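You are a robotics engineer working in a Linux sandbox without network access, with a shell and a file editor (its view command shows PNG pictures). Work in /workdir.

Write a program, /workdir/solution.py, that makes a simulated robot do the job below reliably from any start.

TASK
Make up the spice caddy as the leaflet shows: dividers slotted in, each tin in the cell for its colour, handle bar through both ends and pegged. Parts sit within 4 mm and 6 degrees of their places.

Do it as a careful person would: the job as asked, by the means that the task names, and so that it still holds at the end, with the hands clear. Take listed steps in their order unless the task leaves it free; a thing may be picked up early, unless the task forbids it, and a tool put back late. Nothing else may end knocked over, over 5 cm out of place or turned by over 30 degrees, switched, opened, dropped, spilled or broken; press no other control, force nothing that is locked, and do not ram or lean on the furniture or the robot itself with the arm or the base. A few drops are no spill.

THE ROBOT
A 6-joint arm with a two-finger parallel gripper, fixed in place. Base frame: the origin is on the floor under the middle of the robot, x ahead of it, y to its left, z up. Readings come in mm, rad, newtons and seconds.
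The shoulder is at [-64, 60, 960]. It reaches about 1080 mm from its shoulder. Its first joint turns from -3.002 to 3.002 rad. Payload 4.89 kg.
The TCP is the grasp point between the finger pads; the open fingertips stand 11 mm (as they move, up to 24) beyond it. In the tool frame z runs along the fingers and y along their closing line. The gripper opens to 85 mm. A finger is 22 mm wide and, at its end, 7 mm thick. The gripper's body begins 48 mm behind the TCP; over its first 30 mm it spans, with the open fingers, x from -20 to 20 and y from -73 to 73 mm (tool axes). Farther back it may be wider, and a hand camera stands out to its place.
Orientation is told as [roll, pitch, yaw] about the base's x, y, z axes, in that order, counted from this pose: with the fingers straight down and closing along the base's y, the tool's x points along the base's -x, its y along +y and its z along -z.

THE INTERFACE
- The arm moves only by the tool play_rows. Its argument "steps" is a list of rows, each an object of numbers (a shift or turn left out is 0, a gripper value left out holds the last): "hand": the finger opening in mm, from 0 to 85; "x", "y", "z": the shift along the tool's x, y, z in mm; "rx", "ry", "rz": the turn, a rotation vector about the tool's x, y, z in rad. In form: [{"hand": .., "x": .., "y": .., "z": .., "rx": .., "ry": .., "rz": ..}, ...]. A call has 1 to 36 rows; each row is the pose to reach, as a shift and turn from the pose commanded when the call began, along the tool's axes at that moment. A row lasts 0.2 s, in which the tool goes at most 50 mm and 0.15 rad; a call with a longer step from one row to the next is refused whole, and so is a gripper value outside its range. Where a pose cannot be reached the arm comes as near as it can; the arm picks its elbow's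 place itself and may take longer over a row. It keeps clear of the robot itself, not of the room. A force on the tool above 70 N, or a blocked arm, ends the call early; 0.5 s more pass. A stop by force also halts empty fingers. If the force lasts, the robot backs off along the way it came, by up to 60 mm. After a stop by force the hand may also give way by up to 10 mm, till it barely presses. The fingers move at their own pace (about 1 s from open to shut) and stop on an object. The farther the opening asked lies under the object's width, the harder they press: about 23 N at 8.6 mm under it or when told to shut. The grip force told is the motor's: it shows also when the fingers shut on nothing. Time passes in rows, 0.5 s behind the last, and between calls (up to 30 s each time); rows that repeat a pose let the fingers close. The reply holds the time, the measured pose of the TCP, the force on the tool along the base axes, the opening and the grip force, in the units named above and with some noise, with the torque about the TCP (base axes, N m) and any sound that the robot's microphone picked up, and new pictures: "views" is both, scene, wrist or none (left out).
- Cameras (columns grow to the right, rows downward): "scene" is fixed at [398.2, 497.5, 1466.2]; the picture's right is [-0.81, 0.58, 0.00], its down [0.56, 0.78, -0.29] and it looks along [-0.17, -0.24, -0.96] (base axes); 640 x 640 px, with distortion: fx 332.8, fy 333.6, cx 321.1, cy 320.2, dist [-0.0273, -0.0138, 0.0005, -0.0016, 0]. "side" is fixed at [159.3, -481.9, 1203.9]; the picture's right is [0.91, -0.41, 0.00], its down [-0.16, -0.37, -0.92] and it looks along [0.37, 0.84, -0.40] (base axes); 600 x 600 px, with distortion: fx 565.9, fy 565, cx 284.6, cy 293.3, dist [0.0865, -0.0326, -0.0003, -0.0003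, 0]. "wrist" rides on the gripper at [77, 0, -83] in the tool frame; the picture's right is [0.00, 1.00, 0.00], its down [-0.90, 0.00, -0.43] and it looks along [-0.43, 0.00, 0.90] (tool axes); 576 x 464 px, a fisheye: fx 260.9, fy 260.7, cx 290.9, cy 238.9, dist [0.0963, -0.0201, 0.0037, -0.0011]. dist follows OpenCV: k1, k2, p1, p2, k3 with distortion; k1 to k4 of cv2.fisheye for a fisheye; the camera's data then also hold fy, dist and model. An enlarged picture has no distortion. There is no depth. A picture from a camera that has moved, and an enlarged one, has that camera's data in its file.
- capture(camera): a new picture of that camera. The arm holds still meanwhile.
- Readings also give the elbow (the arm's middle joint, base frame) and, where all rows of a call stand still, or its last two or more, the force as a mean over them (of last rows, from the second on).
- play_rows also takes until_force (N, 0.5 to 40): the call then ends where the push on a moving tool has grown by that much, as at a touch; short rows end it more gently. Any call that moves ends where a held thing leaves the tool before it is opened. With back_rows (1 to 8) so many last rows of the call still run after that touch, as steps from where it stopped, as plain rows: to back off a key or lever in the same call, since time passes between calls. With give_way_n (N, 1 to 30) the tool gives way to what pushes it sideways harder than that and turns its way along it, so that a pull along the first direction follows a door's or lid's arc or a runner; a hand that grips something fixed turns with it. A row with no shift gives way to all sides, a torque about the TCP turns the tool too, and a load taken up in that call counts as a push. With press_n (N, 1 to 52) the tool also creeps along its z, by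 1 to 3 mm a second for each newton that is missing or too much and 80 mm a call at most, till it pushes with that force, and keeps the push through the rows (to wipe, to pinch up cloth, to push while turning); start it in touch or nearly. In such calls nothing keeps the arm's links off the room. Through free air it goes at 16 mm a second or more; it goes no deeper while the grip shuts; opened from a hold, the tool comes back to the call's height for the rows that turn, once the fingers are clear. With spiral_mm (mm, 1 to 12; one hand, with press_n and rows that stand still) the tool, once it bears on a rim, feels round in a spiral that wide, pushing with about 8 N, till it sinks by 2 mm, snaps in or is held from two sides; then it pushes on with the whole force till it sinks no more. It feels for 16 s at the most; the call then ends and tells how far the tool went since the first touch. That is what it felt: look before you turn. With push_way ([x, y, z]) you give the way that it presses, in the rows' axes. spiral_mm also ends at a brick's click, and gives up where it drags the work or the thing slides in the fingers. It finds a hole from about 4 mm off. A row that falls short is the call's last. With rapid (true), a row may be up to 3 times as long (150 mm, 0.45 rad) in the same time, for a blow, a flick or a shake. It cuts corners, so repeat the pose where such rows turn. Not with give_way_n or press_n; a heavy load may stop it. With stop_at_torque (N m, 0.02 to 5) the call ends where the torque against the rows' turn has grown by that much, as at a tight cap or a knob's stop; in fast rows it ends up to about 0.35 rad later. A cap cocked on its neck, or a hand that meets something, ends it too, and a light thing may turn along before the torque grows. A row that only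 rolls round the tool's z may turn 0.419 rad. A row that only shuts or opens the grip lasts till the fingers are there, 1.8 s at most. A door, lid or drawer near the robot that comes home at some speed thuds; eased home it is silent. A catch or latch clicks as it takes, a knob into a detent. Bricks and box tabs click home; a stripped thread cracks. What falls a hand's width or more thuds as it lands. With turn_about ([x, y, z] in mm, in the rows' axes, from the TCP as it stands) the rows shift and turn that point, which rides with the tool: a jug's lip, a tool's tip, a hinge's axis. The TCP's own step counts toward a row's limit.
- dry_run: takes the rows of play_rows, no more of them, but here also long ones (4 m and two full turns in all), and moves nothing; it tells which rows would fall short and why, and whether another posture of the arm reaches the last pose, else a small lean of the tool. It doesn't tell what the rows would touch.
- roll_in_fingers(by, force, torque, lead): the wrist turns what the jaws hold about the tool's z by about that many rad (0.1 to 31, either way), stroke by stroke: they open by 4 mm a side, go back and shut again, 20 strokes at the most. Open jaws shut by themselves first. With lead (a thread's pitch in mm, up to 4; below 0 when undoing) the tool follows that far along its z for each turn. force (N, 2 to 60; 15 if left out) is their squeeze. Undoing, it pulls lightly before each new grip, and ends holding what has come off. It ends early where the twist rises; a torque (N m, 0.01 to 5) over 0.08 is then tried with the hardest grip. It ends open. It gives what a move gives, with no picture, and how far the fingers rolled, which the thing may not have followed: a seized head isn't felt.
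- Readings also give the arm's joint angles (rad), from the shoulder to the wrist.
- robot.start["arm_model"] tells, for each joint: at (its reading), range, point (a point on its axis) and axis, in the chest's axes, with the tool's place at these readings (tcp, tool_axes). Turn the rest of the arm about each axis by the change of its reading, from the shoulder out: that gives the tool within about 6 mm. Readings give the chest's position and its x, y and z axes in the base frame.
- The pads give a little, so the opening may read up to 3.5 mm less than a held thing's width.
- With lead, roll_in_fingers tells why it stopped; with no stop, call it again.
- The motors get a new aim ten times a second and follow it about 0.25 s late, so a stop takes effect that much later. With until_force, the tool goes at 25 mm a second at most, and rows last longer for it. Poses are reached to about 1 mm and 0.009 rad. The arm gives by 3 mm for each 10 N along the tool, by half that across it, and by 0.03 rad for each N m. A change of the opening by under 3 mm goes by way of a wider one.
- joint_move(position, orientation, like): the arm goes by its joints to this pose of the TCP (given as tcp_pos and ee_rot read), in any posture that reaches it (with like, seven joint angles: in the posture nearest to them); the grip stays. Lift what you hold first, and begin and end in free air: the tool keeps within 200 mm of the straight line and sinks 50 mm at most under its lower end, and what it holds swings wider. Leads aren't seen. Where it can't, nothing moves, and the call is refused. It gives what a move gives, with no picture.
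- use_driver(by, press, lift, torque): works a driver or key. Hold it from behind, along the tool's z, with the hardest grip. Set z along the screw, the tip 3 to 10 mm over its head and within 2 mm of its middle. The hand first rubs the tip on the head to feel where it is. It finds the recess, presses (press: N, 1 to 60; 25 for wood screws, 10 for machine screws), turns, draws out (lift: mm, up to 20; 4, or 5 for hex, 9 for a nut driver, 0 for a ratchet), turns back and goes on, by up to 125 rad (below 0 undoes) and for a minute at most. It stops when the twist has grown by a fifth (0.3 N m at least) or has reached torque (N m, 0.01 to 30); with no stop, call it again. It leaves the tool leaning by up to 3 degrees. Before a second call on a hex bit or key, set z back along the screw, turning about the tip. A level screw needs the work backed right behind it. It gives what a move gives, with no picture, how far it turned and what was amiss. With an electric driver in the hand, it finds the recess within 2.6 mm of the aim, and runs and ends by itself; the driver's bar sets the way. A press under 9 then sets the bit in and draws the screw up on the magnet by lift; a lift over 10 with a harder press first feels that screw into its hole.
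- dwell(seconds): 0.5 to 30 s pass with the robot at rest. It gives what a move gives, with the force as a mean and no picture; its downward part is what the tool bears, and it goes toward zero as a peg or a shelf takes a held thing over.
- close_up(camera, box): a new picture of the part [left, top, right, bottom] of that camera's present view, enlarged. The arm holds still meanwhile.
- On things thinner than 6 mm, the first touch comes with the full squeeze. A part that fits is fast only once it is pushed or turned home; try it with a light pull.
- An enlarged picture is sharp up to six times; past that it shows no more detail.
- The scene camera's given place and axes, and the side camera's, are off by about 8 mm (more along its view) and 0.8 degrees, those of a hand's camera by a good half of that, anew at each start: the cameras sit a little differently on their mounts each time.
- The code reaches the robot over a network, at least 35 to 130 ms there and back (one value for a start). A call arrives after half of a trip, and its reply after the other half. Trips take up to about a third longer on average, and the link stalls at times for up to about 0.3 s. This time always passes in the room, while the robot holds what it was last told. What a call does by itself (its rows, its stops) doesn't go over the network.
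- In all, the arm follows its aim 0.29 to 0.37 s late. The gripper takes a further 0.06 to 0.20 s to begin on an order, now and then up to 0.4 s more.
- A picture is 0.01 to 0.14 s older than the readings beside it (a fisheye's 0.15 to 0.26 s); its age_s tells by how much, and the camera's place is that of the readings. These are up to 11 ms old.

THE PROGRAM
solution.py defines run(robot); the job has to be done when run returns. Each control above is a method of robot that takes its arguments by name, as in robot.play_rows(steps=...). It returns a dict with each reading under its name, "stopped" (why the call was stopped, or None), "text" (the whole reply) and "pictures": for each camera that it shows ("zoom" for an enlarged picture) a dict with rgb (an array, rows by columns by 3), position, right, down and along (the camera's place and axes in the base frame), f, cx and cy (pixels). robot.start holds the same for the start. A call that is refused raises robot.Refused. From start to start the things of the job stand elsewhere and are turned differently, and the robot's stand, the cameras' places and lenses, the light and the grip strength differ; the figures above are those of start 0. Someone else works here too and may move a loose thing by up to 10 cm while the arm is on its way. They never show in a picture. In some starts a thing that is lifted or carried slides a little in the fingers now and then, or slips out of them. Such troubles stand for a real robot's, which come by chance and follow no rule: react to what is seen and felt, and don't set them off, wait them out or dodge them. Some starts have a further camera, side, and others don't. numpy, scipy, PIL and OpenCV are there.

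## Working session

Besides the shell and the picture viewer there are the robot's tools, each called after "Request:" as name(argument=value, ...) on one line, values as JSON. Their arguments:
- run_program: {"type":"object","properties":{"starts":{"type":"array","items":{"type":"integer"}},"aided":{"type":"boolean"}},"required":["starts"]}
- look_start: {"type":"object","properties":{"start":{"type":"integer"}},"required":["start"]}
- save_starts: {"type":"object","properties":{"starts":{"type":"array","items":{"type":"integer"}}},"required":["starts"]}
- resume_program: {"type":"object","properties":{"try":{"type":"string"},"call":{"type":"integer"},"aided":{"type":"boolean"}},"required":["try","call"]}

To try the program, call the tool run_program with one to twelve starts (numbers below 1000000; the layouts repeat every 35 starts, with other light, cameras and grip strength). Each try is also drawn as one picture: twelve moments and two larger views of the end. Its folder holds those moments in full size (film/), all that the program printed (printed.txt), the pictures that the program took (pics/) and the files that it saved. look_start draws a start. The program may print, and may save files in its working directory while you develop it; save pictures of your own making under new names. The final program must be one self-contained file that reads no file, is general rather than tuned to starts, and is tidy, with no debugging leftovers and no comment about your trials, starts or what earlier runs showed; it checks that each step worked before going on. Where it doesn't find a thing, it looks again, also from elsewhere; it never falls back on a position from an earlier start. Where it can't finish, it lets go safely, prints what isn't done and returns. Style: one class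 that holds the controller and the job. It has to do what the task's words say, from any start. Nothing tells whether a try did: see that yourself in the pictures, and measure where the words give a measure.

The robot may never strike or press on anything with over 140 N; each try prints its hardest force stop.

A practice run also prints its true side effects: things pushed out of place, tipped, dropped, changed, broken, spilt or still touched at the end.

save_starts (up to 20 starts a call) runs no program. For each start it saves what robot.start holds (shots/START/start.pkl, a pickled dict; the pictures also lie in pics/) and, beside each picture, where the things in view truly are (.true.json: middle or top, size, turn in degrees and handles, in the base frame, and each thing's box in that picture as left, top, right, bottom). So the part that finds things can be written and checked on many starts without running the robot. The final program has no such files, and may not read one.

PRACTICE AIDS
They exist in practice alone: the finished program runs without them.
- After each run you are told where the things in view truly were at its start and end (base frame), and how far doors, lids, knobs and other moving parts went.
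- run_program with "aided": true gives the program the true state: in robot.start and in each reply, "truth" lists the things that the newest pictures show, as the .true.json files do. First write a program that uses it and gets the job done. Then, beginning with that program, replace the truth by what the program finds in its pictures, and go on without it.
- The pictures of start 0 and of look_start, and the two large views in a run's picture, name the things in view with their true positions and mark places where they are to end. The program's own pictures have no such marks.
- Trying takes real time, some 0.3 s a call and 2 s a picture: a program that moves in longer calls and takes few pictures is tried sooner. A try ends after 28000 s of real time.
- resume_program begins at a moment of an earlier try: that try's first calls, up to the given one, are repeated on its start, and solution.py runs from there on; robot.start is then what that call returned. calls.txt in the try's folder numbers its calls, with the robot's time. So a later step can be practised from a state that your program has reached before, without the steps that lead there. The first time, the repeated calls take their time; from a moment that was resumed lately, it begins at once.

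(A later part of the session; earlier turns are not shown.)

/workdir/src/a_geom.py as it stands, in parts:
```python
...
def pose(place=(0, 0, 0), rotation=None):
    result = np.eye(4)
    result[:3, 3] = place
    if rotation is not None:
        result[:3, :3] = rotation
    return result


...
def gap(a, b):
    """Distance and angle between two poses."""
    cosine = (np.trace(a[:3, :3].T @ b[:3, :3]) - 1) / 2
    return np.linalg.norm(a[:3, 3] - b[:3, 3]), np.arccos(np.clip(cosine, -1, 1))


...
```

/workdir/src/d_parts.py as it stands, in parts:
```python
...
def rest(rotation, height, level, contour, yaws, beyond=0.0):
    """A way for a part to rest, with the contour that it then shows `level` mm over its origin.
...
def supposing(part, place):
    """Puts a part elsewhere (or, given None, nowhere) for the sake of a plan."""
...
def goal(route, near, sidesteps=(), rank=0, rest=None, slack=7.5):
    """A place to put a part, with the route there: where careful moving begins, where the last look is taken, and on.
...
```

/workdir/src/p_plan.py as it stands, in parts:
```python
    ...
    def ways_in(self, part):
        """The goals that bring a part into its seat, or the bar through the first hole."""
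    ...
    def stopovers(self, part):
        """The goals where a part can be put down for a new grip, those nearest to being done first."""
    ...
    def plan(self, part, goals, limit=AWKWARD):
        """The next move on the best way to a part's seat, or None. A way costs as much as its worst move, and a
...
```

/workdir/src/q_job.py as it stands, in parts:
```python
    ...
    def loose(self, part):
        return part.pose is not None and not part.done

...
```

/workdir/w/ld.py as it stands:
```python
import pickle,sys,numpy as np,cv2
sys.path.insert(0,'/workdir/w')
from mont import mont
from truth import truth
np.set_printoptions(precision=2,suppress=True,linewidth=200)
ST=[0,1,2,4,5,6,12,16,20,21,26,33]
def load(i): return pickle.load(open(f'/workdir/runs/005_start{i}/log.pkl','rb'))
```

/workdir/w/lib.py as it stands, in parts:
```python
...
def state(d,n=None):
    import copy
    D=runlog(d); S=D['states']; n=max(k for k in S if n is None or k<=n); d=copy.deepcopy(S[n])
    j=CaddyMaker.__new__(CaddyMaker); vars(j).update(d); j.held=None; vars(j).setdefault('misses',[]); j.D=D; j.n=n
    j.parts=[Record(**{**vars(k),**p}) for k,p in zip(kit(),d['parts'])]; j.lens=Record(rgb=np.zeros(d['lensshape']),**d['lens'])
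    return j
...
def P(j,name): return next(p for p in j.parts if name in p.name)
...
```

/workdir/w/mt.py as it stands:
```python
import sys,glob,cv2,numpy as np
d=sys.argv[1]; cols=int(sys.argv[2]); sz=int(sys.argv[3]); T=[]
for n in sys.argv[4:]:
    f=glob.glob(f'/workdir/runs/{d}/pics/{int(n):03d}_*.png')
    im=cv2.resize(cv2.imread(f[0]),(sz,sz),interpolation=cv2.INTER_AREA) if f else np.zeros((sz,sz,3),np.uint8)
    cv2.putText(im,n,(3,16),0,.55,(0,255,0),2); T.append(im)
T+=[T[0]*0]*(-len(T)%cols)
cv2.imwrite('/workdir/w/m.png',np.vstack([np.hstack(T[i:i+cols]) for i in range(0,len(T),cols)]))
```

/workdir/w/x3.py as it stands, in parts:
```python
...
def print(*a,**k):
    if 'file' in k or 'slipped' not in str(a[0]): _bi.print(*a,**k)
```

```bash
cd /workdir; cat src/d_parts.py
```

```text
# ---------------------------------------------------------------- the parts

def flat_outline(corners, segments, step):
    """The visible edges of a convex body with flat faces, as a function of the eye's place."""
    edges, planes = along_edges(segments, step), solid(corners).planes
    on_face = abs(edges[:, :3] @ planes[:, :3].T + planes[:, 3]) < 0.1
    return lambda eye: edges[(on_face & (planes @ [*eye, 1] > 0)).any(1)]


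def round_outline(profile, solids, step):
    """The visible edges of a turned body, given by heights and radii, as a function of the eye's place."""
    corners = np.array([(0, 0, profile[0][0]), *((radius, 0, z) for z, radius in profile), (0, 0, profile[-1][0])])
    normals = np.cross(Y, unit(np.diff(corners, axis=0)))
    rims = np.array([np.array([corners[k], Y, normals[k - 1], normals[k]]) @ turn(Z, a)
                     for k in range(1, len(normals)) if np.cross(normals[k], normals[k - 1])[1] > 0.5
                     for a in around(int(6.3 * corners[k, 0] / step))])
    sharp = np.einsum('ij,ij->i', rims[:, 2], rims[:, 3]) < 0.5
    flank = along_edges([(a, b) for a, b in zip(corners, corners[1:]) if b[2] - a[2] > 3], step)

    def outline(eye):
        faces_seen = (np.einsum('ijk,ik->ij', rims[:, 2:], eye - rims[:, 0]) > 0).sum(1)
        rows = rims[(faces_seen == 1) | (sharp & (faces_seen == 2)), :2].reshape(-1, 6)
        cosine = (flank[:, 0] + flank[:, 3] / flank[:, 5] * (eye[2] - flank[:, 2])) / max(np.hypot(*eye[:2]), 1e-6)
        radius, _, z, outward, _, upward = flank[abs(cosine) < 0.8].T
        for side in (1, -1):
            a = np.arctan2(eye[1], eye[0]) + side * np.arccos(cosine[abs(cosine) < 0.8])
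            rows = np.vstack([rows, np.column_stack([radius * np.cos(a), radius * np.sin(a), z,
                                                     outward * np.cos(a), outward * np.sin(a), upward])])
        return rows[~hidden(rows[:, :3], eye, solids)] if len(rows) else rows

    return outline


def box_edges(size):
    return [(a, b) for a, b in itertools.combinations(box_corners(-size / 2, size / 2), 2) if (a != b).sum() == 1]


def hold(cost, point, bite, width, tilt=0.0, roll=0.0):
    """A way to hold a part: `point` lies between the pads, `bite` mm above the fingertips, and then all is rolled."""
    tool = pose(rotation=turn(X, roll)) @ pose(point, turn(Y, tilt) @ TOOL_DOWN) @ pose((bite - fingertip(width)) * Z)
    return Record(cost=cost, tool=tool, width=width)


def low_hold(cost, corner, width, tilt, lying):
    """A hold on a thin part that lies in the given way, with the lowest corner of the pads at `corner`."""
    way = hold(cost, corner + 11 * np.sign(tilt) * np.array([-np.cos(tilt), 0, np.sin(tilt)]), 0, width, tilt)
    way.tool = pose(rotation=lying.T) @ way.tool
    return way


def flanks(axis, stations):
    """Points on an axis, each with its direction and with how far to either side the part's contour shows."""
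    return [np.r_[along * axis, axis, side * radius] for along, radius in stations for side in (1, -1)]


def rest(rotation, height, level, contour, yaws, beyond=0.0):
    """A way for a part to rest, with the contour that it then shows `level` mm over its origin.

    Crosswise marks `beyond` its ends count against edges that run on farther than the part's own would.
    """
    edges = along_edges(loop([(x, y, level) for x, y in contour]), 1.5)
    marks = [(x + np.sign(x) * (6 + d), y, level, *Y) for x, y in contour for d in np.arange(0, beyond, 2)]
    return Record(rotation=rotation, height=height, edges=np.vstack([edges, *marks]), yaws=yaws)


def oblong(length, width):
    return np.array([(-1, -1), (1, -1), (1, 1), (-1, 1)]) * [length / 2, width / 2]


def ring(radius):
    return [radius * heading(a)[:2] for a in around(28)]


def box_paint(size):
    return np.array([np.r_[x * size[0] * X + normal * size / 2, normal]
                     for x in np.linspace(-0.42, 0.42, 24) for normal in (Y, -Y, Z, -Z)])


def round_paint(radius, heights, top):
    return np.array([np.r_[radius * heading(a) + z * Z, heading(a)] for z in heights for a in around(24)]
                    + [np.r_[radius / 2 * heading(a) + top * Z, Z] for a in around(6)])


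def divider_shape(size, notches, side):
    corners, yaws = box_corners(-size / 2, size / 2), around(int(size[0] / 2)) / 2
    segments = box_edges(size) + [((x + dx, y, 0), (x + dx, y, side * 18))
                                  for x in notches for dx in (-3, 3) for y in (-2.5, 2.5)]
    crossings = [*oblong(size[0], 36), *((x + dx, side * 18) for x in notches for dx in (-5.2, 5.2))]
    segments += [((x, y - 0.1, z), (x, y + 0.1, z)) for x, z in crossings for y in np.linspace(-1.4, 1.4, 3)]
    bodies, palm = [solid(corners)], hand_skin(36)[hand_skin(36)[:, 2] < -45]
    across = [low_hold(abs(x) / 25 + 3 * abs(tilt) + 12 * abs(lean),
                       np.array([x, 0, -1.4 - 18 * abs(np.sin(lean))]), 36 * np.cos(lean) + 5 * abs(np.sin(lean)), tilt,
                       turn(X, side * np.pi / 2 + lean))
              for x in np.arange(-3, 4) * 15 for tilt in np.arange(-4, 5) * 0.21 for side in (1, -1)
              for lean in np.arange(-3, 4) * 0.17]
    return Record(
        bodies=bodies, skin=box_skin(-size / 2, size / 2, 12), outline=flat_outline(corners, segments, 3),
        paint=box_paint(size), detail=2.5, turns=around(2), lookalike=END_FOR_END,
        gaps=np.array([np.r_[x + dx, 0, side * 18, side * Z] for x in notches for dx in (-2, -1, 0, 1, 2)]
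                      + [np.r_[x, 2.5 * s, side * z, s * Y] for x in notches for s in (1, -1) for z in (7, 11, 15)]),
        sketch=np.array([np.r_[x * size[0], 0, z, X, 0] for x in np.linspace(-0.44, 0.44, 6) for z in (-18, 18)]
                        + [np.r_[x * size[0], 0, z, Z, 0] for x in (-0.5, 0.5) for z in (-9, 0, 9)]),
        rests=[rest(np.eye(3), 18, 18, oblong(size[0], 5), yaws, 25)],
        falls=[rest(turn(X, np.pi / 2), z + 2.5, 2.5, oblong(size[0], 36), yaws, 25) for z in (0, 12.5, RIM_Z)]
        + [rest(np.eye(3), RIM_Z + 18, 18, oblong(size[0], 5), yaws, 25)],
        holds=[hold(abs(x) / 15 + max(4 * abs(tilt), -10 * tilt - 2) + extra, (x, 0, z), bite, 5, tilt)
               for x in (0, -14, 14, -26, 26, -34, 34) for tilt in np.arange(-6, 7) * 0.14 if x * tilt >= 0
               for z, bite, extra in ((9, 10, 0), (13, 4, 10))],
        side_holds=[way for way in across if clearance(apply(way.tool, palm), bodies) > 4]
        + [hold(3, (s * 14, 0, 9), 10, 5, s * tilt, np.pi) for s in (1, -1) for tilt in (0.5, 0.75)])


def bar_shape():
    face = [(s * x, s * y) for s in (1, -1) for x, y in ((184, -8), (190, -5), (190, 5), (184, 8))]
    corners = np.array([(x, y, z) for x, y in face for z in (-8, 8)])
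    segments = [((x, y, -8), (x, y, 8)) for x, y in oblong(380, 10)]
    for z in (-8, 8):
        segments += loop([(x, y, z) for x, y in face])
        for s in (1, -1):
            segments += loop([4.5 * heading(a) + [s * PEG_HOLE, 0, z] for a in around(16)])
            segments += [((s * 190, y - 0.1, z), (s * 190, y + 0.1, z)) for y in np.linspace(-4, 4, 6)]
    holds, side_holds = ([hold(sag + 5 * abs(tilt) + extra, (s * x, 0, 0), bite, 16, tilt, roll)
                          for x, sag in ((24, 0), (45, 4), (70, 21), (100, 24)) for s in (1, -1) for roll in rolls
                          for tilt, bite, extra in ((0, 5.5, 0), (-0.3, 5.5, 0), (0.3, 5.5, 0), (0, 2, 6), (0, -3, 22))]
                         for rolls in ([0], (np.pi / 2, -np.pi / 2)))
    return Record(
        bodies=[solid(corners)], skin=box_skin(-BAR / 2, BAR / 2, 10), outline=flat_outline(corners, segments, 4),
        paint=box_paint(BAR), detail=4.0, turns=around(2), lookalike=pose(rotation=turn(X, np.pi / 4)),
        gaps=np.array([np.r_[3 * heading(a) + [s * PEG_HOLE, 0, 8], Z] for s in (1, -1) for a in around(8)]),
        sketch=np.array(flanks(X, [(x, 9.5) for x in np.linspace(-182, 182, 9)])), holds=holds, side_holds=side_holds,
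        rests=[rest(np.eye(3), height, 8, oblong(376, 16), around(200) / 2, 70) for height in (8, 18)], falls=[])


def tin_shape():
    bodies = [solid(round_skin(TIN, 7))]
    return Record(
        bodies=bodies, skin=round_skin(TIN, 12), outline=round_outline(TIN_PROFILE, bodies, 3),
        paint=round_paint(21.5, (-28, -20, -12, 32), 40), detail=3.0, turns=around(60), lookalike=END_FOR_END,
        sketch=np.array(flanks(Z, [(z, 21.6) for z in (-30, -10, 10, 30)])
                        + [np.r_[21 * heading(a) + z * Z, heading(a + np.pi / 2), 0]
                           for a in around(6) for z in (-39, 39)]),
        rests=[rest(np.eye(3), 40, 39.5, ring(22), [0.0]), rest(LYING, 21.7, 3, oblong(81, 44), around(24) / 2)],
        falls=[rest(np.eye(3), FLOOR_Z + 40, 39.5, ring(22), [0.0])]
        + [rest(LYING, height + 21.7, 3, oblong(81, 44), around(24) / 2) for height in (12, RIM_Z)],
        holds=[hold(4 * abs(tilt) + extra, (0, 0, z), bite, 44, tilt)
               for tilt in np.arange(-7, 8) * 0.15 for z, bite, extra in ((28, 12, 0), (31, 7, 3))]
        + [hold(20, (0, 0, 34), 3, 44, side * tilt) for tilt in np.arange(8, 17) * 0.05 for side in (1, -1)],
        side_holds=[hold(3 * abs(tilt) + abs(z) / 20 + extra, (0, 0, z), bite, 44, side * np.pi / 2 + tilt)
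                    for tilt in np.arange(-4, 5) * 0.23 for side in (1, -1) for z in (0, -25, 25)
                    for bite, extra in ((10, 0), (5, 3))]
        + [hold(extra, (0, 0, -31 * side * np.sign(tilt)), bite, 44, side * np.pi / 2 + tilt)
           for tilt in np.r_[-9:0, 1:10] * 0.075 for side in (1, -1) for bite, extra in ((5, 10), (2.5, 24))]
        + [Record(cost=5 + 2 * shy, tool=pose(rotation=turn(X, side * np.pi / 2)) @ pose(-(1 + 12 * shy) * Z), width=80)
           for side in (1, -1) for shy in (0, 1)])


def peg_shape():
    bodies, side = [solid(round_skin([section], 4), 3) for section in PEG], [(-32, 3), (-8, 4), (-8, 7), (8, 7)]
    return Record(
        bodies=bodies, skin=round_skin(PEG, 6), outline=round_outline(PEG_PROFILE, bodies, 1.5),
        paint=round_paint(6.8, (-4, 2), 8), detail=2.0, turns=around(36), lookalike=pose(-24 * Z) @ END_FOR_END,
        sketch=np.array(flanks(Z, [(-28, 3), (-21, 3.9), (-13, 3.9), (-5, 6.8), (0, 6.8), (5, 6.8)])),
        rests=[rest(np.eye(3), 32, 7, ring(6.6), [0.0]),
               rest(LYING, 7, 0, side + [(x, -y) for x, y in side[::-1]], around(32))], falls=[],
        holds=[hold(abs(x) / 4 + 5 * abs(tilt), (x, 0, 2), 7, 14, tilt)
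               for x in (0, -4, 4) for tilt in np.arange(-4, 5) * 0.22]
        + mirrored([low_hold(6, -5.5 * Z, 14, tilt, LYING) for tilt in (0.55, 0.75, 0.95)]),
        side_holds=mirrored([low_hold(3 * abs(tilt) + extra, -depth * Z, 14, tilt, LYING)
                             for tilt in (0, -0.4, 0.4, -0.8, 0.8)
                             for depth, extra in ((5, 0), (2.5 + 4 * abs(tilt), 10))]
                            + [low_hold(4, np.array([-21, 0, -5.5]), 8, -0.78, LYING)]
                            + [low_hold(10, np.array([0, -12, -5.5]), 39.5, tilt, turn(Z, np.pi / 2) @ LYING)
                               for tilt in (0, 0.5)]))


def mirrored(holds):
    """Each hold with the hand's camera on either side."""
    return [Record(cost=way.cost, tool=way.tool @ pose(rotation=turn(Z, angle)), width=way.width)
            for way in holds for angle in around(2)]


END_FOR_END, LYING = pose(rotation=turn(X, np.pi)), turn(Y, np.pi / 2)
SHAPES = {'short divider': divider_shape(SHORT, [0], 1), 'long divider': divider_shape(LONG, SLOTS, -1),
          'tin': tin_shape(), 'bar': bar_shape(), 'peg': peg_shape()}


def face_up(place):
    """A pose of the bar, rolled by quarter turns so that its z is uppermost."""
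    return max((place @ pose(rotation=turn(X, roll)) for roll in around(4)), key=lambda rolled: rolled[2, 2])


def part_solids(part):
    return moved(part.shape.bodies, part.pose)


@contextmanager
def supposing(part, place):
    """Puts a part elsewhere (or, given None, nowhere) for the sake of a plan."""
    real, part.pose = part.pose, place
    try:
        yield
    finally:
        part.pose = real


# ---------------------------------------------------------------- finding the parts

def guesses(views, shape, resting, area):
    """The poses in an area at which the pictures most look like a part that rests in the given way."""
    result, rim = [], abs(resting.edges[:, :2]).max() * np.array([-1, 1, -1, 1])
    for z in (0.0, TABLE_Z):
        best, yaws = -1.0, 0.0
        outline = resting.edges + [0, 0, z + resting.height, 0, 0, 0]
        for yaw, grid, score in match_edges(views, outline, area + rim, shape.detail, resting.yaws):
            best, yaws = np.maximum(score, best), np.where(score > best, yaw, yaws)
        borne = within(MAT, grid, -8) if z == 0 else within(TABLE, grid) & ~within(MAT, grid, 20)
        peaks = borne & within(area, grid) & (best == ndimage.maximum_filter(best, 5)) & (best > 0.06)
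        result += zip(best[peaks], grid[peaks] + (z + resting.height) * Z, yaws[peaks])
    result.sort(key=lambda guess: -guess[0])
    return [pose(place, turn(Z, yaw) @ resting.rotation) for _, place, yaw in result[:120]]


def tones_seen(views, paint, place, solids):
    """The usual colour of points on a surface, each given with its normal, against the pictures' brightness.

    Points that are overexposed to white count as off-white. The colour of those that face upward follows as a second
    tone, unless they are overexposed.
    """
    points, normals = placed(place, paint)
    samples = [np.zeros((0, 7))]
    for view in views:
        seen = (np.einsum('ij,ij->i', normals, unit(view.pose[:3, 3] - points)) > 0.22) & in_sight(view, points, solids)
        rgb = sample(view.rgb, project(view, points[seen]))
        samples.append(np.hstack([rgb, rgb / (view.brightness * view.cast), normals[seen, 2:]]))
    raw, even, facing = np.hsplit(np.vstack(samples), (3, 6))
    off_white = np.tile([0.9, 0.85, 0.75], (1 + (raw.min(1) > 0.8).sum() // 2, 1))
    usual = np.median(np.vstack([even[np.median(raw, 1) < 0.85], off_white]), 0)
    lit = even[(facing[:, 0] > 0.6) & (raw.max(1) < 0.93)]
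    return [usual, np.median(lit, 0)] if len(lit) > max(5, (facing > 0.6).sum() / 2) else [usual]


def colour_error(rgb, reference):
    def spot(hue, saturation, lightness):
        chroma = saturation * np.minimum(1, lightness / 0.35) * np.exp(1j * np.radians(hue))
        return np.stack([chroma.real, chroma.imag, 0.3 * np.log(lightness + 0.05)], -1)

    hsv = cv2.cvtColor(np.float32(rgb).reshape(1, -1, 3), cv2.COLOR_RGB2HSV)[0]
    return np.linalg.norm(spot(*hsv.T) - spot(*reference), axis=-1).reshape(np.shape(rgb)[:-1])


def unlikeness(tones, name):
    return np.mean([colour_error(rgb, reference) for rgb, reference in zip(tones, COLOURS[name])])


def clues(view, colours, blur, ignored):
    """Maps of a picture's edge directions and of its likeness to the colours, blank where ignored solids show."""
    down, right = np.gradient(cv2.GaussianBlur(levels(view.lab), (3, 3), 0), axis=(0, 1))
    direction = ((right + 1j * down) ** 2).sum(-1)
    direction /= -abs(direction) - 20
    rgb = levels(view.rgb)
    error = np.min([colour_error(rgb / (view.brightness * view.cast), reference)
                    for name in colours for reference in COLOURS[name]], 0)
    likeness = np.maximum(np.exp(-(error / 0.28) ** 2), 0.8 * (rgb.min(-1) > 0.85))
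    maps = np.float32(np.dstack([direction.real, direction.imag, likeness]) * levels(view.usable)[..., None])
    for body in ignored:
        paint_over(maps, project(view, body.corners), (0, 0, 0.2))
    return cv2.GaussianBlur(maps, (0, 0), blur * view.focal[0] / SEARCH_DISTANCE)


def free_guesses(views, shape, colours, area, solids, ignored, floor=0.0):
    """Poses at any height and lean, outside the solids, at which the pictures look like a part.

    The part's sketch is hung at random on short lines that all pictures show as edges, and then climbs uphill.
    """
    def edge_merit(points, tangents, radii):
        total = 0
        for view, image in zip(views, maps):
            contour = points + radii * unit(np.cross(tangents, points - view.pose[:3, 3]))
            pixels = project(view, contour)
            directions = (unit(project(view, contour + tangents) - pixels) @ [1, -1j]) ** 2
            total += (sample(image, pixels) @ [1, 1j, 0] * directions).real
        return total

    def body_merit(points):
        taken = ndimage.map_coordinates(filled, np.moveaxis(points - cells[0, 0, 0], -1, 0) / 4, order=0)
        return 0.4 * sum(sample(image, project(view, points))[..., 2] for view, image in zip(views, maps)) - 3.0 * taken

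    def merit(places, rotations):
        points, tangents, inner = (np.swapaxes(rotations @ rows.T, 1, 2)
                                   for rows in (sketch[:, :3], sketch[:, 3:6], core))
        return (edge_merit(places[:, None] + points, tangents, sketch[:, 6:]).mean(1)
                + body_merit(places[:, None] + inner).mean(1))

    def frames(axes):
        sides = unit(np.cross(axes, chance.normal(size=axes.shape)))
        return np.stack([axes, sides, np.cross(axes, sides)], -1)

    def hang_sketches():
        points = chance.uniform([area[0], area[2], 0], [area[1], area[3], 1], (60000, 3))
        points[:, 2] = ground(points) + floor + chance.exponential(35, len(points))
        tangents = unit(chance.normal(size=points.shape) * chance.choice([(1, 1, 0.05), (1, 1, 0.7)], len(points)))
        best = np.argsort(-edge_merit(points, tangents, 0) - 0.5 * body_merit(points))[:750].repeat(8)
        strokes = chance.choice(sketch, len(best))
        own = frames(strokes[:, 3:6] * chance.choice([-1, 1], (len(best), 1)))
        turns = frames(tangents[best]) @ np.swapaxes(own, 1, 2)
        origins = points[best] - np.einsum('nij,nj->ni', turns, strokes[:, :3] + strokes[:, 6:] * own[..., 1])
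        return origins, turns, merit(origins, turns)

    chance, sketch, extent = np.random.default_rng(0), shape.sketch, abs(shape.skin).max(0)
    core = np.unique(sketch[:, :3] * (1 - 7 / np.maximum(extent, 20)), axis=0)
    levers = np.sqrt(extent @ extent - extent ** 2)
    maps = [clues(view, colours, 0.8 * shape.detail, ignored) for view in views]
    cells = plane_grid(area, 4, 0.0)[:, :, None] + np.outer(np.arange(-30, 200, 4), Z)
    filled = np.uint8(inside(cells, solids))
    places, rotations, merits = map(np.concatenate, zip(*(hang_sketches() for _ in range(20))))
    for count, step in [(8000, 5)] * 10 + [(2000, 3)] * 30 + [(500, 1.5)] * 50:
        kept = np.argsort(-merits)
        kept = kept[np.sort(np.unique(places[kept] // shape.detail @ [1, 1e3, 1e6], return_index=True)[1])][:count]
        places, rotations, merits = places[kept], rotations[kept], merits[kept]
        x = chance.normal(0, step, (len(kept), 6)) * (chance.random((len(kept), 6)) < 0.4)
        moves = (places + np.einsum('nij,nj->ni', rotations, x[:, :3] * np.maximum(1, extent / 30)),
                 rotations @ Rotation.from_rotvec(x[:, 3:] / levers).as_matrix())
        trial = merit(*moves)
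        better = trial > merits
        places[better], rotations[better], merits[better] = moves[0][better], moves[1][better], trial[better]
    result = []
    for k in np.argsort(-merits):
        if all(np.linalg.norm(places[k] - other[:3, 3]) > 2.5 * shape.detail for other in result):
            result.append(pose(places[k], rotations[k]))
    return result


def showing(views, shape, place):
    return [view for view in views if in_sight(view, apply(place, shape.skin[::5])).any()]


def credit(result):
    """How believable a fitted pose is: parts are seldom upside down."""
    place, fit = result
    return fit - 0.15 * (place[2, 2] < -0.9)


def eased_home(views, shape, result, spread, solids):
    """A long part half fits at wrong poses too: this slides a fitted pose, and lifts its ends, till all of it fits."""
    best, length = result, np.ptp(shape.skin[:, 0])
    moves = [pose(step * X) for step in np.repeat([length / 8, -length / 8, 14, -14], 2)]
    moves += [pose((a + b) / 2 * Z, turn(Y, (a - b) / length)) for a, b in itertools.product((0, 14, 28), repeat=2)]
    for move in moves if length > 100 else ():
        if 0.4 < best[1] < 0.88:
            other = fit_shape(views, shape.outline, best[0] @ move, shape.detail * REACHES, spread, solids)
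            best = max(best, other, key=lambda option: option[1])
    return best if best[1] > result[1] + 0.06 else result


def gaps_shown(views, shape, place, solids, least_contrast):
    """How many more of the points in a part's notches or holes stand out from the wood beside them than do not."""
    points, normals = placed(place, shape.gaps)
    rows, total = np.array([points + step * place[:3, 0] for step in (0, -10, 10)]), 0.0
    for view in views:
        seen = np.einsum('ij,ij->i', normals, unit(view.pose[:3, 3] - points)) > 0.35
        seen &= np.all([in_sight(view, row, solids) for row in rows], 0)
        opening, *beside = sample(view.lab, project(view, rows[:, seen]))
        contrast = (np.linalg.norm(beside - opening, axis=-1) / (np.linalg.norm(beside, axis=-1) + 10)).min(0)
        total += np.minimum(contrast / least_contrast - 1, 1).sum()
    return total


def right_side_up(views, shape, place, solids):
    """A divider's pose, turned over if the pictures show its notches in the other edge."""
    own, other = (gaps_shown(views, shape, place @ side, solids, 0.05) for side in (pose(), END_FOR_END))
    return place @ END_FOR_END if other > own + 4 else place


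def hunch(poses, lean=0.1, overlap=5, least_fit=0.55):
    """Guesses, with how far off in angle they may be, how deep in known solids, and how well they must fit."""
    return Record(poses=poses, spread=[5, 5, 5, lean, lean, lean], overlap=overlap, least_fit=least_fit)


def sightings(views, shape, colours, hunches, solids, count):
    """Where the pictures bear out hunches about parts of a shape in one of the colours, the surest first."""
    def likely(place, overlap, tolerance):
        middle = place[:3, 3]
        if not within(TABLE, middle) or middle[2] < TABLE_Z or clearance(middle[None], solids) < 7 - overlap:
            return False
        if clearance(apply(place, shape.skin), solids) < -overlap:
            return False
        seen = showing(views, shape, place)
        tones = tones_seen(seen, shape.paint, place, solids)
        return (min(unlikeness(tones, name) for name in colours) < tolerance
                and sum(in_sight(view, apply(place, shape.skin), solids).mean() for view in seen) > 1)

    found = []
    for idea in hunches:
        for guess in itertools.islice((place for place in idea.poses if likely(place, 14, 0.43)), count):
            seen = showing(views, shape, guess)
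            fits = [fit_shape(seen, shape.outline, start, shape.detail * REACHES, idea.spread, solids)
                    for start in (guess, guess @ shape.lookalike)]
            place, fit = eased_home(seen, shape, max(fits, key=credit), idea.spread, solids)
            if fit > idea.least_fit and likely(place, idea.overlap, 0.43 if fit > 0.8 else 0.33):
                found.append(Record(pose=place, fit=fit, shape=shape))
    found = distinct(found, [])
    for sighting in found:
        blinds = solids + [body for other in found if other is not sighting and other.fit > 0.7
                           for body in part_solids(other)]
        sighting.tones = tones_seen(views, shape.paint, sighting.pose, blinds)
    return found


def distinct(found, known):
    """The surest of the sightings, without those that overlap one another or a known part."""
    result = []
    for sighting in sorted(found, key=lambda sighting: -credit((sighting.pose, sighting.fit))):
        core = apply(sighting.pose, sighting.shape.skin * 0.7)
        if all(clearance(core, part_solids(other)) > 0 for other in result + known):
            result.append(sighting)
    return result


def goal(route, near, sidesteps=(), rank=0, rest=None, slack=7.5):
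    """A place to put a part, with the route there: where careful moving begins, where the last look is taken, and on.

    A part that is held up within `near` of the end has arrived; otherwise the `sidesteps` are tried. `rank` tells how
    many more moves the part may need from there, and `rest` how it settles when the fingers open by `slack`.
    """
    return Record(route=route, near=near, rank=rank, rest=route[-1] if rest is None else rest, slack=slack,
                  offsets=[0 * X] * (1 if rank else 2) + [side * step for step in sidesteps for side in (1, -1)],
                  cost=None if rank else 0)


def from_above(place, rises=(45, 20, 0)):
    return [shifted(place, rise * Z) for rise in rises]


def into_hole(seat, rank):
    """The goals for a peg: pushed home, or let go part of the way in where the hand has no room to go lower."""
    return [goal(from_above(seat, (60, 33, drop)), 12 - drop / 2, [2.5 * Y, 2.5 * X], rank, seat)
            for drop in (0, 10, 15)]


def kit():
    """The parts in the order of the leaflet's steps, each with its seat in the caddy's frame."""
    def part(kind, name, colour, place, yaw=0.0):
        return Record(kind=kind, name=name, colour=colour, shape=SHAPES[kind], seat=pose(place, turn(Z, yaw)),
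                      pose=None, last=None, sought=False, done=False)

    parts = [part('short divider', f'short divider {k + 1}', 'birch', (0, y, FLOOR_Z + 18))
             for k, y in enumerate(SLOTS)]
    parts.append(part('long divider', 'long divider', 'birch', (0, 0, FLOOR_Z + 18), np.pi / 2))
    parts += [part('tin', f'{colour} tin', colour, (x, y, FLOOR_Z + 40))
              for x, row in zip(CELL_X, ROWS) for y, colour in zip(CELL_Y, row)]
    parts.append(part('bar', 'handle bar', 'walnut', (0, 0, HOLE_Z), np.pi / 2))
    return parts + [part('peg', f'{side} peg', 'brass', (0, y, HOLE_Z + 16))
                    for side, y in (('right', -PEG_HOLE), ('left', PEG_HOLE))]
```

```bash
cd /workdir/w; python3 mt.py 051_start253 3 420 159 162 164 167 174 182; cp m.png m1.png; python3 mt.py 051_start265 3 420 478 480 482 485 487 489; cat ../src/a_geom.py | sed -n 1,75p
```

```text
"""Makes up the spice caddy: dividers, tins, handle bar and pegs.

Lengths are in mm. Once the caddy is found, all poses (4 x 4 matrices) are in the work frame: its origin is
under the middle of the caddy on the top of the mat, x runs from the caddy's front to its back, z is up.
"""
import itertools
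from contextlib import contextmanager, suppress
from functools import lru_cache
from types import SimpleNamespace as Record

import cv2
import numpy as np
from scipy import fft, ndimage
from scipy.optimize import linear_sum_assignment
from scipy.spatial import ConvexHull
from scipy.spatial.distance import cdist
from scipy.spatial.transform import Rotation

X, Y, Z = np.eye(3)

# The kit.
MAT_HEIGHT = 750.0                      # over the floor; a first guess that the survey refines
TABLE_Z = -10.0
TABLE = (-280, 510, -595, 595)
MAT = (-200, 130, -360, 360)
FLOOR_Z, RIM_Z = 18.0, 54.0             # the caddy's floor and the top of its walls
END_IN, END_OUT = 147.6, 159.1          # the faces of its end boards
END_OUTLINE = [(-69.2, 0), (-69.2, 66), (-21.7, 156), (-12.8, 161.8), (12.8, 161.8), (21.7, 156), (69.2, 66),
               (69.2, 0)]
HOLE_Z = 140.0
SLOTS = (-87.0, -29.0, 29.0, 87.0)
CELL_X, CELL_Y = (30.0, -30.0), (116.0, 58.0, 0.0, -58.0, -116.0)
SHORT, LONG, BAR = np.array([123.0, 5, 36]), np.array([293.0, 5, 36]), np.array([380.0, 16, 16])
SHORT_STANDS = [(-130.0, y) for y in (-268.0, -222.0, 222.0, 268.0)]
LONG_STAND, BAR_STAND = (-120.0, 0.0), (-172.0, 0.0)
PEG_HOLDERS, HOLDER_TOP = [(-150.0, -322.0), (-150.0, 322.0)], 25.0
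LEAFLET = [(0, -210, -5), (0, 210, -5), (149, 210, 253), (149, -210, 253)]      # from the middle of its foot
PEG_HOLE = 170.5                        # from the middle of the bar
TIN = ((-40.0, 40.0, 22.0),)                            # cylinders round the axis: from, to, radius
PEG = ((-32.0, -8.0, 4.0), (-8.0, 8.0, 7.0))            # counted from the middle of the head
TIN_PROFILE = ((-40, 19), (-38, 21.4), (25, 21.4), (25, 21.9), (39.5, 22))      # heights and radii
PEG_PROFILE = ((-31.7, 2.3), (-25, 3.9), (-7.6, 3.9), (-7.6, 6.8), (6.6, 6.8), (7.8, 5.7))

# The leaflet's plan, back row first and each row from the left.
ROWS = (('black', 'green', 'pink', 'white', 'blue'), ('red', 'yellow', 'purple', 'orange', 'teal'))

# Each colour's hue, saturation and lightness: all over and, for the deep ones, on faces that are lit from above.
COLOURS = {'black': [(30, 0.2, 0.26), (224, 0.03, 0.31)], 'green': [(112, 0.48, 0.52), (127, 0.55, 0.78)],
           'blue': [(224, 0.47, 0.53), (217, 0.71, 1.0)], 'red': [(6, 0.77, 0.65), (2, 0.76, 1.0)],
           'purple': [(280, 0.41, 0.52), (267, 0.55, 0.87)], 'teal': [(177, 0.48, 0.5), (182, 0.72, 0.85)],
           'pink': [(352, 0.4, 0.72)], 'white': [(33, 0.18, 0.75)], 'yellow': [(45, 0.8, 0.77)],
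           'orange': [(26, 0.77, 0.83)], 'brass': [(39, 0.77, 0.6)], 'walnut': [(22, 0.5, 0.6)],
           'birch': [(38, 0.32, 0.75)]}

# The robot.
TOOL_DOWN = np.diag([-1.0, 1.0, -1.0])
UPPER_ARM, FOREARM, WRIST_SIDE, WRIST_AHEAD, TOOL_LENGTH = 425.0, 392.0, 134.0, 100.0, 242.0
LINK_RADII = (66.0, 41.0, 47.0)         # of the forearm, the first wrist link and the rest of the wrist
JOINT_LOW = np.array([-2.9, -1.2, 0.12, -0.9, 0.35, -2.98])
JOINT_HIGH = np.array([1.9, 1.9, 2.72, 4.2, 2.79, 2.98])
PEDESTAL, MAST = ((-170, -215, 0), (175, 215, 815)), ((-175, -175, 0), (-70, -90, 1700))     # with room to spare
CAMERA_PLACE, CAMERA_PITCH = np.array([77.0, 0.0, -82.0]), 0.4442
SEARCH_DISTANCE = 390.0
HOVER = 70.0                            # the hand's distance from a grasp for the last look
SURVEY = [(-130, -370), (90, -370), (30, -110), (-130, -125), (-130, 125), (30, 110), (90, 370), (-130, 370)]
OUTSKIRTS = [(x, y) for x in (-130, 100, 320) for y in (-500, 500)] + [(300, -300), (300, 300)]
LEVEL, FREELY = (5, 5, 0.4, 0.003, 0.003, 0.05), (4, 4, 3, 0.05, 0.05, 0.05)     # how a part may shift and turn
REACHES = np.array([3, 2, 1.4, 1, 0.6, 0.4])     # how far a fit looks for edges, round by round, in details' sizes
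AWKWARD = 45.0                          # the cost at which a plan is given up


# ---------------------------------------------------------------- poses

def unit(v):
    return v / np.maximum(np.linalg.norm(v, axis=-1, keepdims=True), 1e-9)
```

View /workdir/w/m1.png

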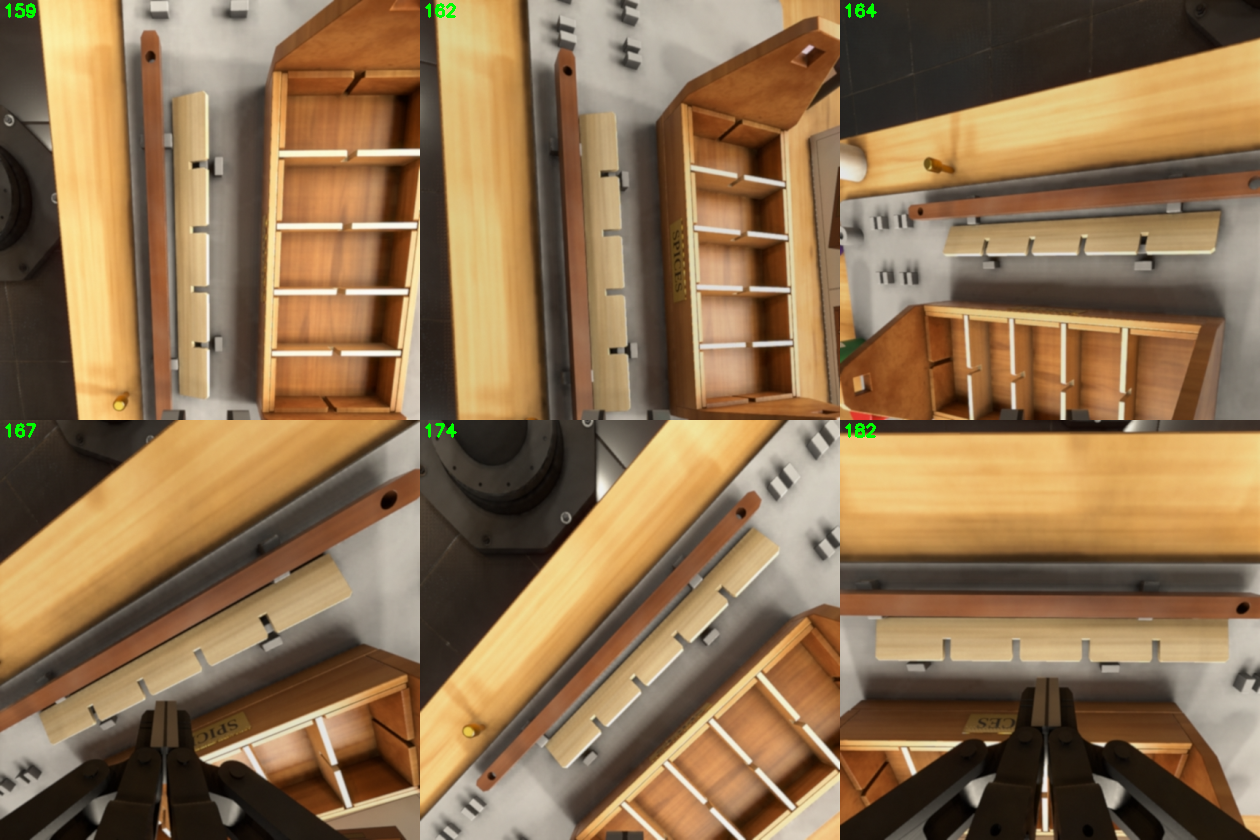

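View /workdir/w/m.png

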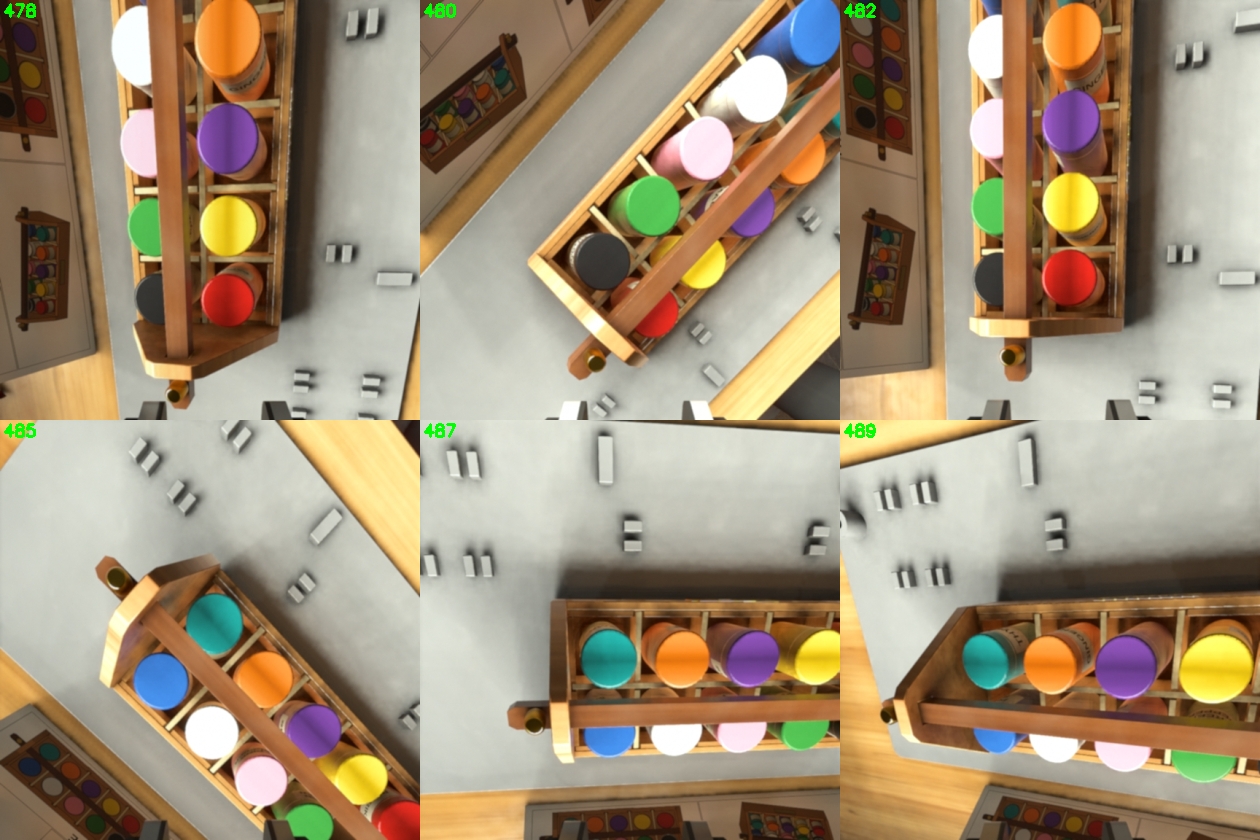

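```bash
cd /workdir/w; cat > t80.py <<'E'
from lib import *
for n in (137,150):
    j=state('051_start253',n); print(j.n)
    p=P(j,'long'); 
    if p.pose is None:
        j=state('051_start253',n+2); p=P(j,'long')
    print(p.pose.round(2))
    t=time.time()
    with supposing(j.bar,None):
        pl=j.plan(p,j.ways_in(p)+j.stopovers(p))
    print('without bar',pl and (pl.cost,pl.goal.rank,pl.goal.rest[:3,3],pl.pick.width,pl.pick.opening),time.time()-t)
    for s in j.stopovers(j.bar):
        s.cost=0; q=j.plan(j.bar,[s]); print(s.rank,s.rest[:3,3],gap(s.rest,p.pose)[0],q and q.cost)
    for o in j.parts:
        if j.loose(o): print(o.name,o.pose[:3,3])
E
python3 t80.py
```

```text
137
[[   0.    -0.5   -0.9 -139.2]
 [  -1.    -0.     0.     0.2]
 [  -0.     0.9   -0.5   11.9]
 [   0.     0.     0.     1. ]]
without bar (np.float64(13.283985502590173), 2, array([-166.5, -268. ,  146.5]), np.float64(33.85968850966158), np.float64(49.85968850966158)) 3.521970510482788
1 [-245.    0.   -2.] 106.69121631888976 7.599449187636052
2 [  0.1  -0.  169.8] 210.5897854307777 None
2 [  0.1  -0.  169.8] 210.5897854307777 None
long divider [-139.2    0.2   11.9]
black tin [166.6 251.1  30. ]
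green tin [  17.  -342.8   40.1]
pink tin [ 79.8 217.9  40.2]
white tin [-243.6 -319.7   30.2]
blue tin [ 183.7 -274.8   30.4]
red tin [  70.  -249.8   40.1]
yellow tin [-246.   265.9   30.3]
purple tin [-144.7 -388.7   30.1]
orange tin [-10.2 394.8  30.2]
teal tin [-63.1 325.9  40.3]
handle bar [-172.3   -0.3   18.5]
right peg [-218.9 -150.    22. ]
left peg [118.6 357.9  32.4]
150
[[  -0.     0.5   -0.9 -140.1]
 [   1.     0.    -0.    34. ]
 [   0.    -0.9   -0.5   10.8]
 [   0.     0.     0.     1. ]]
without bar (np.float64(15.751918414063608), 2, array([-166.5, -268. ,  146.5]), np.float64(35.606603419724536), np.float64(51.606603419724536)) 3.266443967819214
1 [-245.    0.   -2.] 111.03045374161084 7.374409384349638
2 [  0.3   0.1 169.7] 214.69754614291395 None
2 [  0.3   0.1 169.7] 214.69754614291395 None
long divider [-140.1   34.    10.8]
black tin [166.6 251.1  30. ]
green tin [  17.  -342.8   40.1]
pink tin [ 79.8 217.9  40.2]
white tin [-243.6 -319.7   30.2]
blue tin [ 183.7 -274.8   30.4]
red tin [  70.  -249.8   40.1]
yellow tin [-246.   265.9   30.3]
purple tin [-144.7 -388.7   30.1]
orange tin [-10.2 394.8  30.2]
teal tin [-63.1 325.9  40.3]
handle bar [-172.8   -0.2   18.7]
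right peg [-219.2 -150.1   21.5]
left peg [118.6 357.9  32.4]
```

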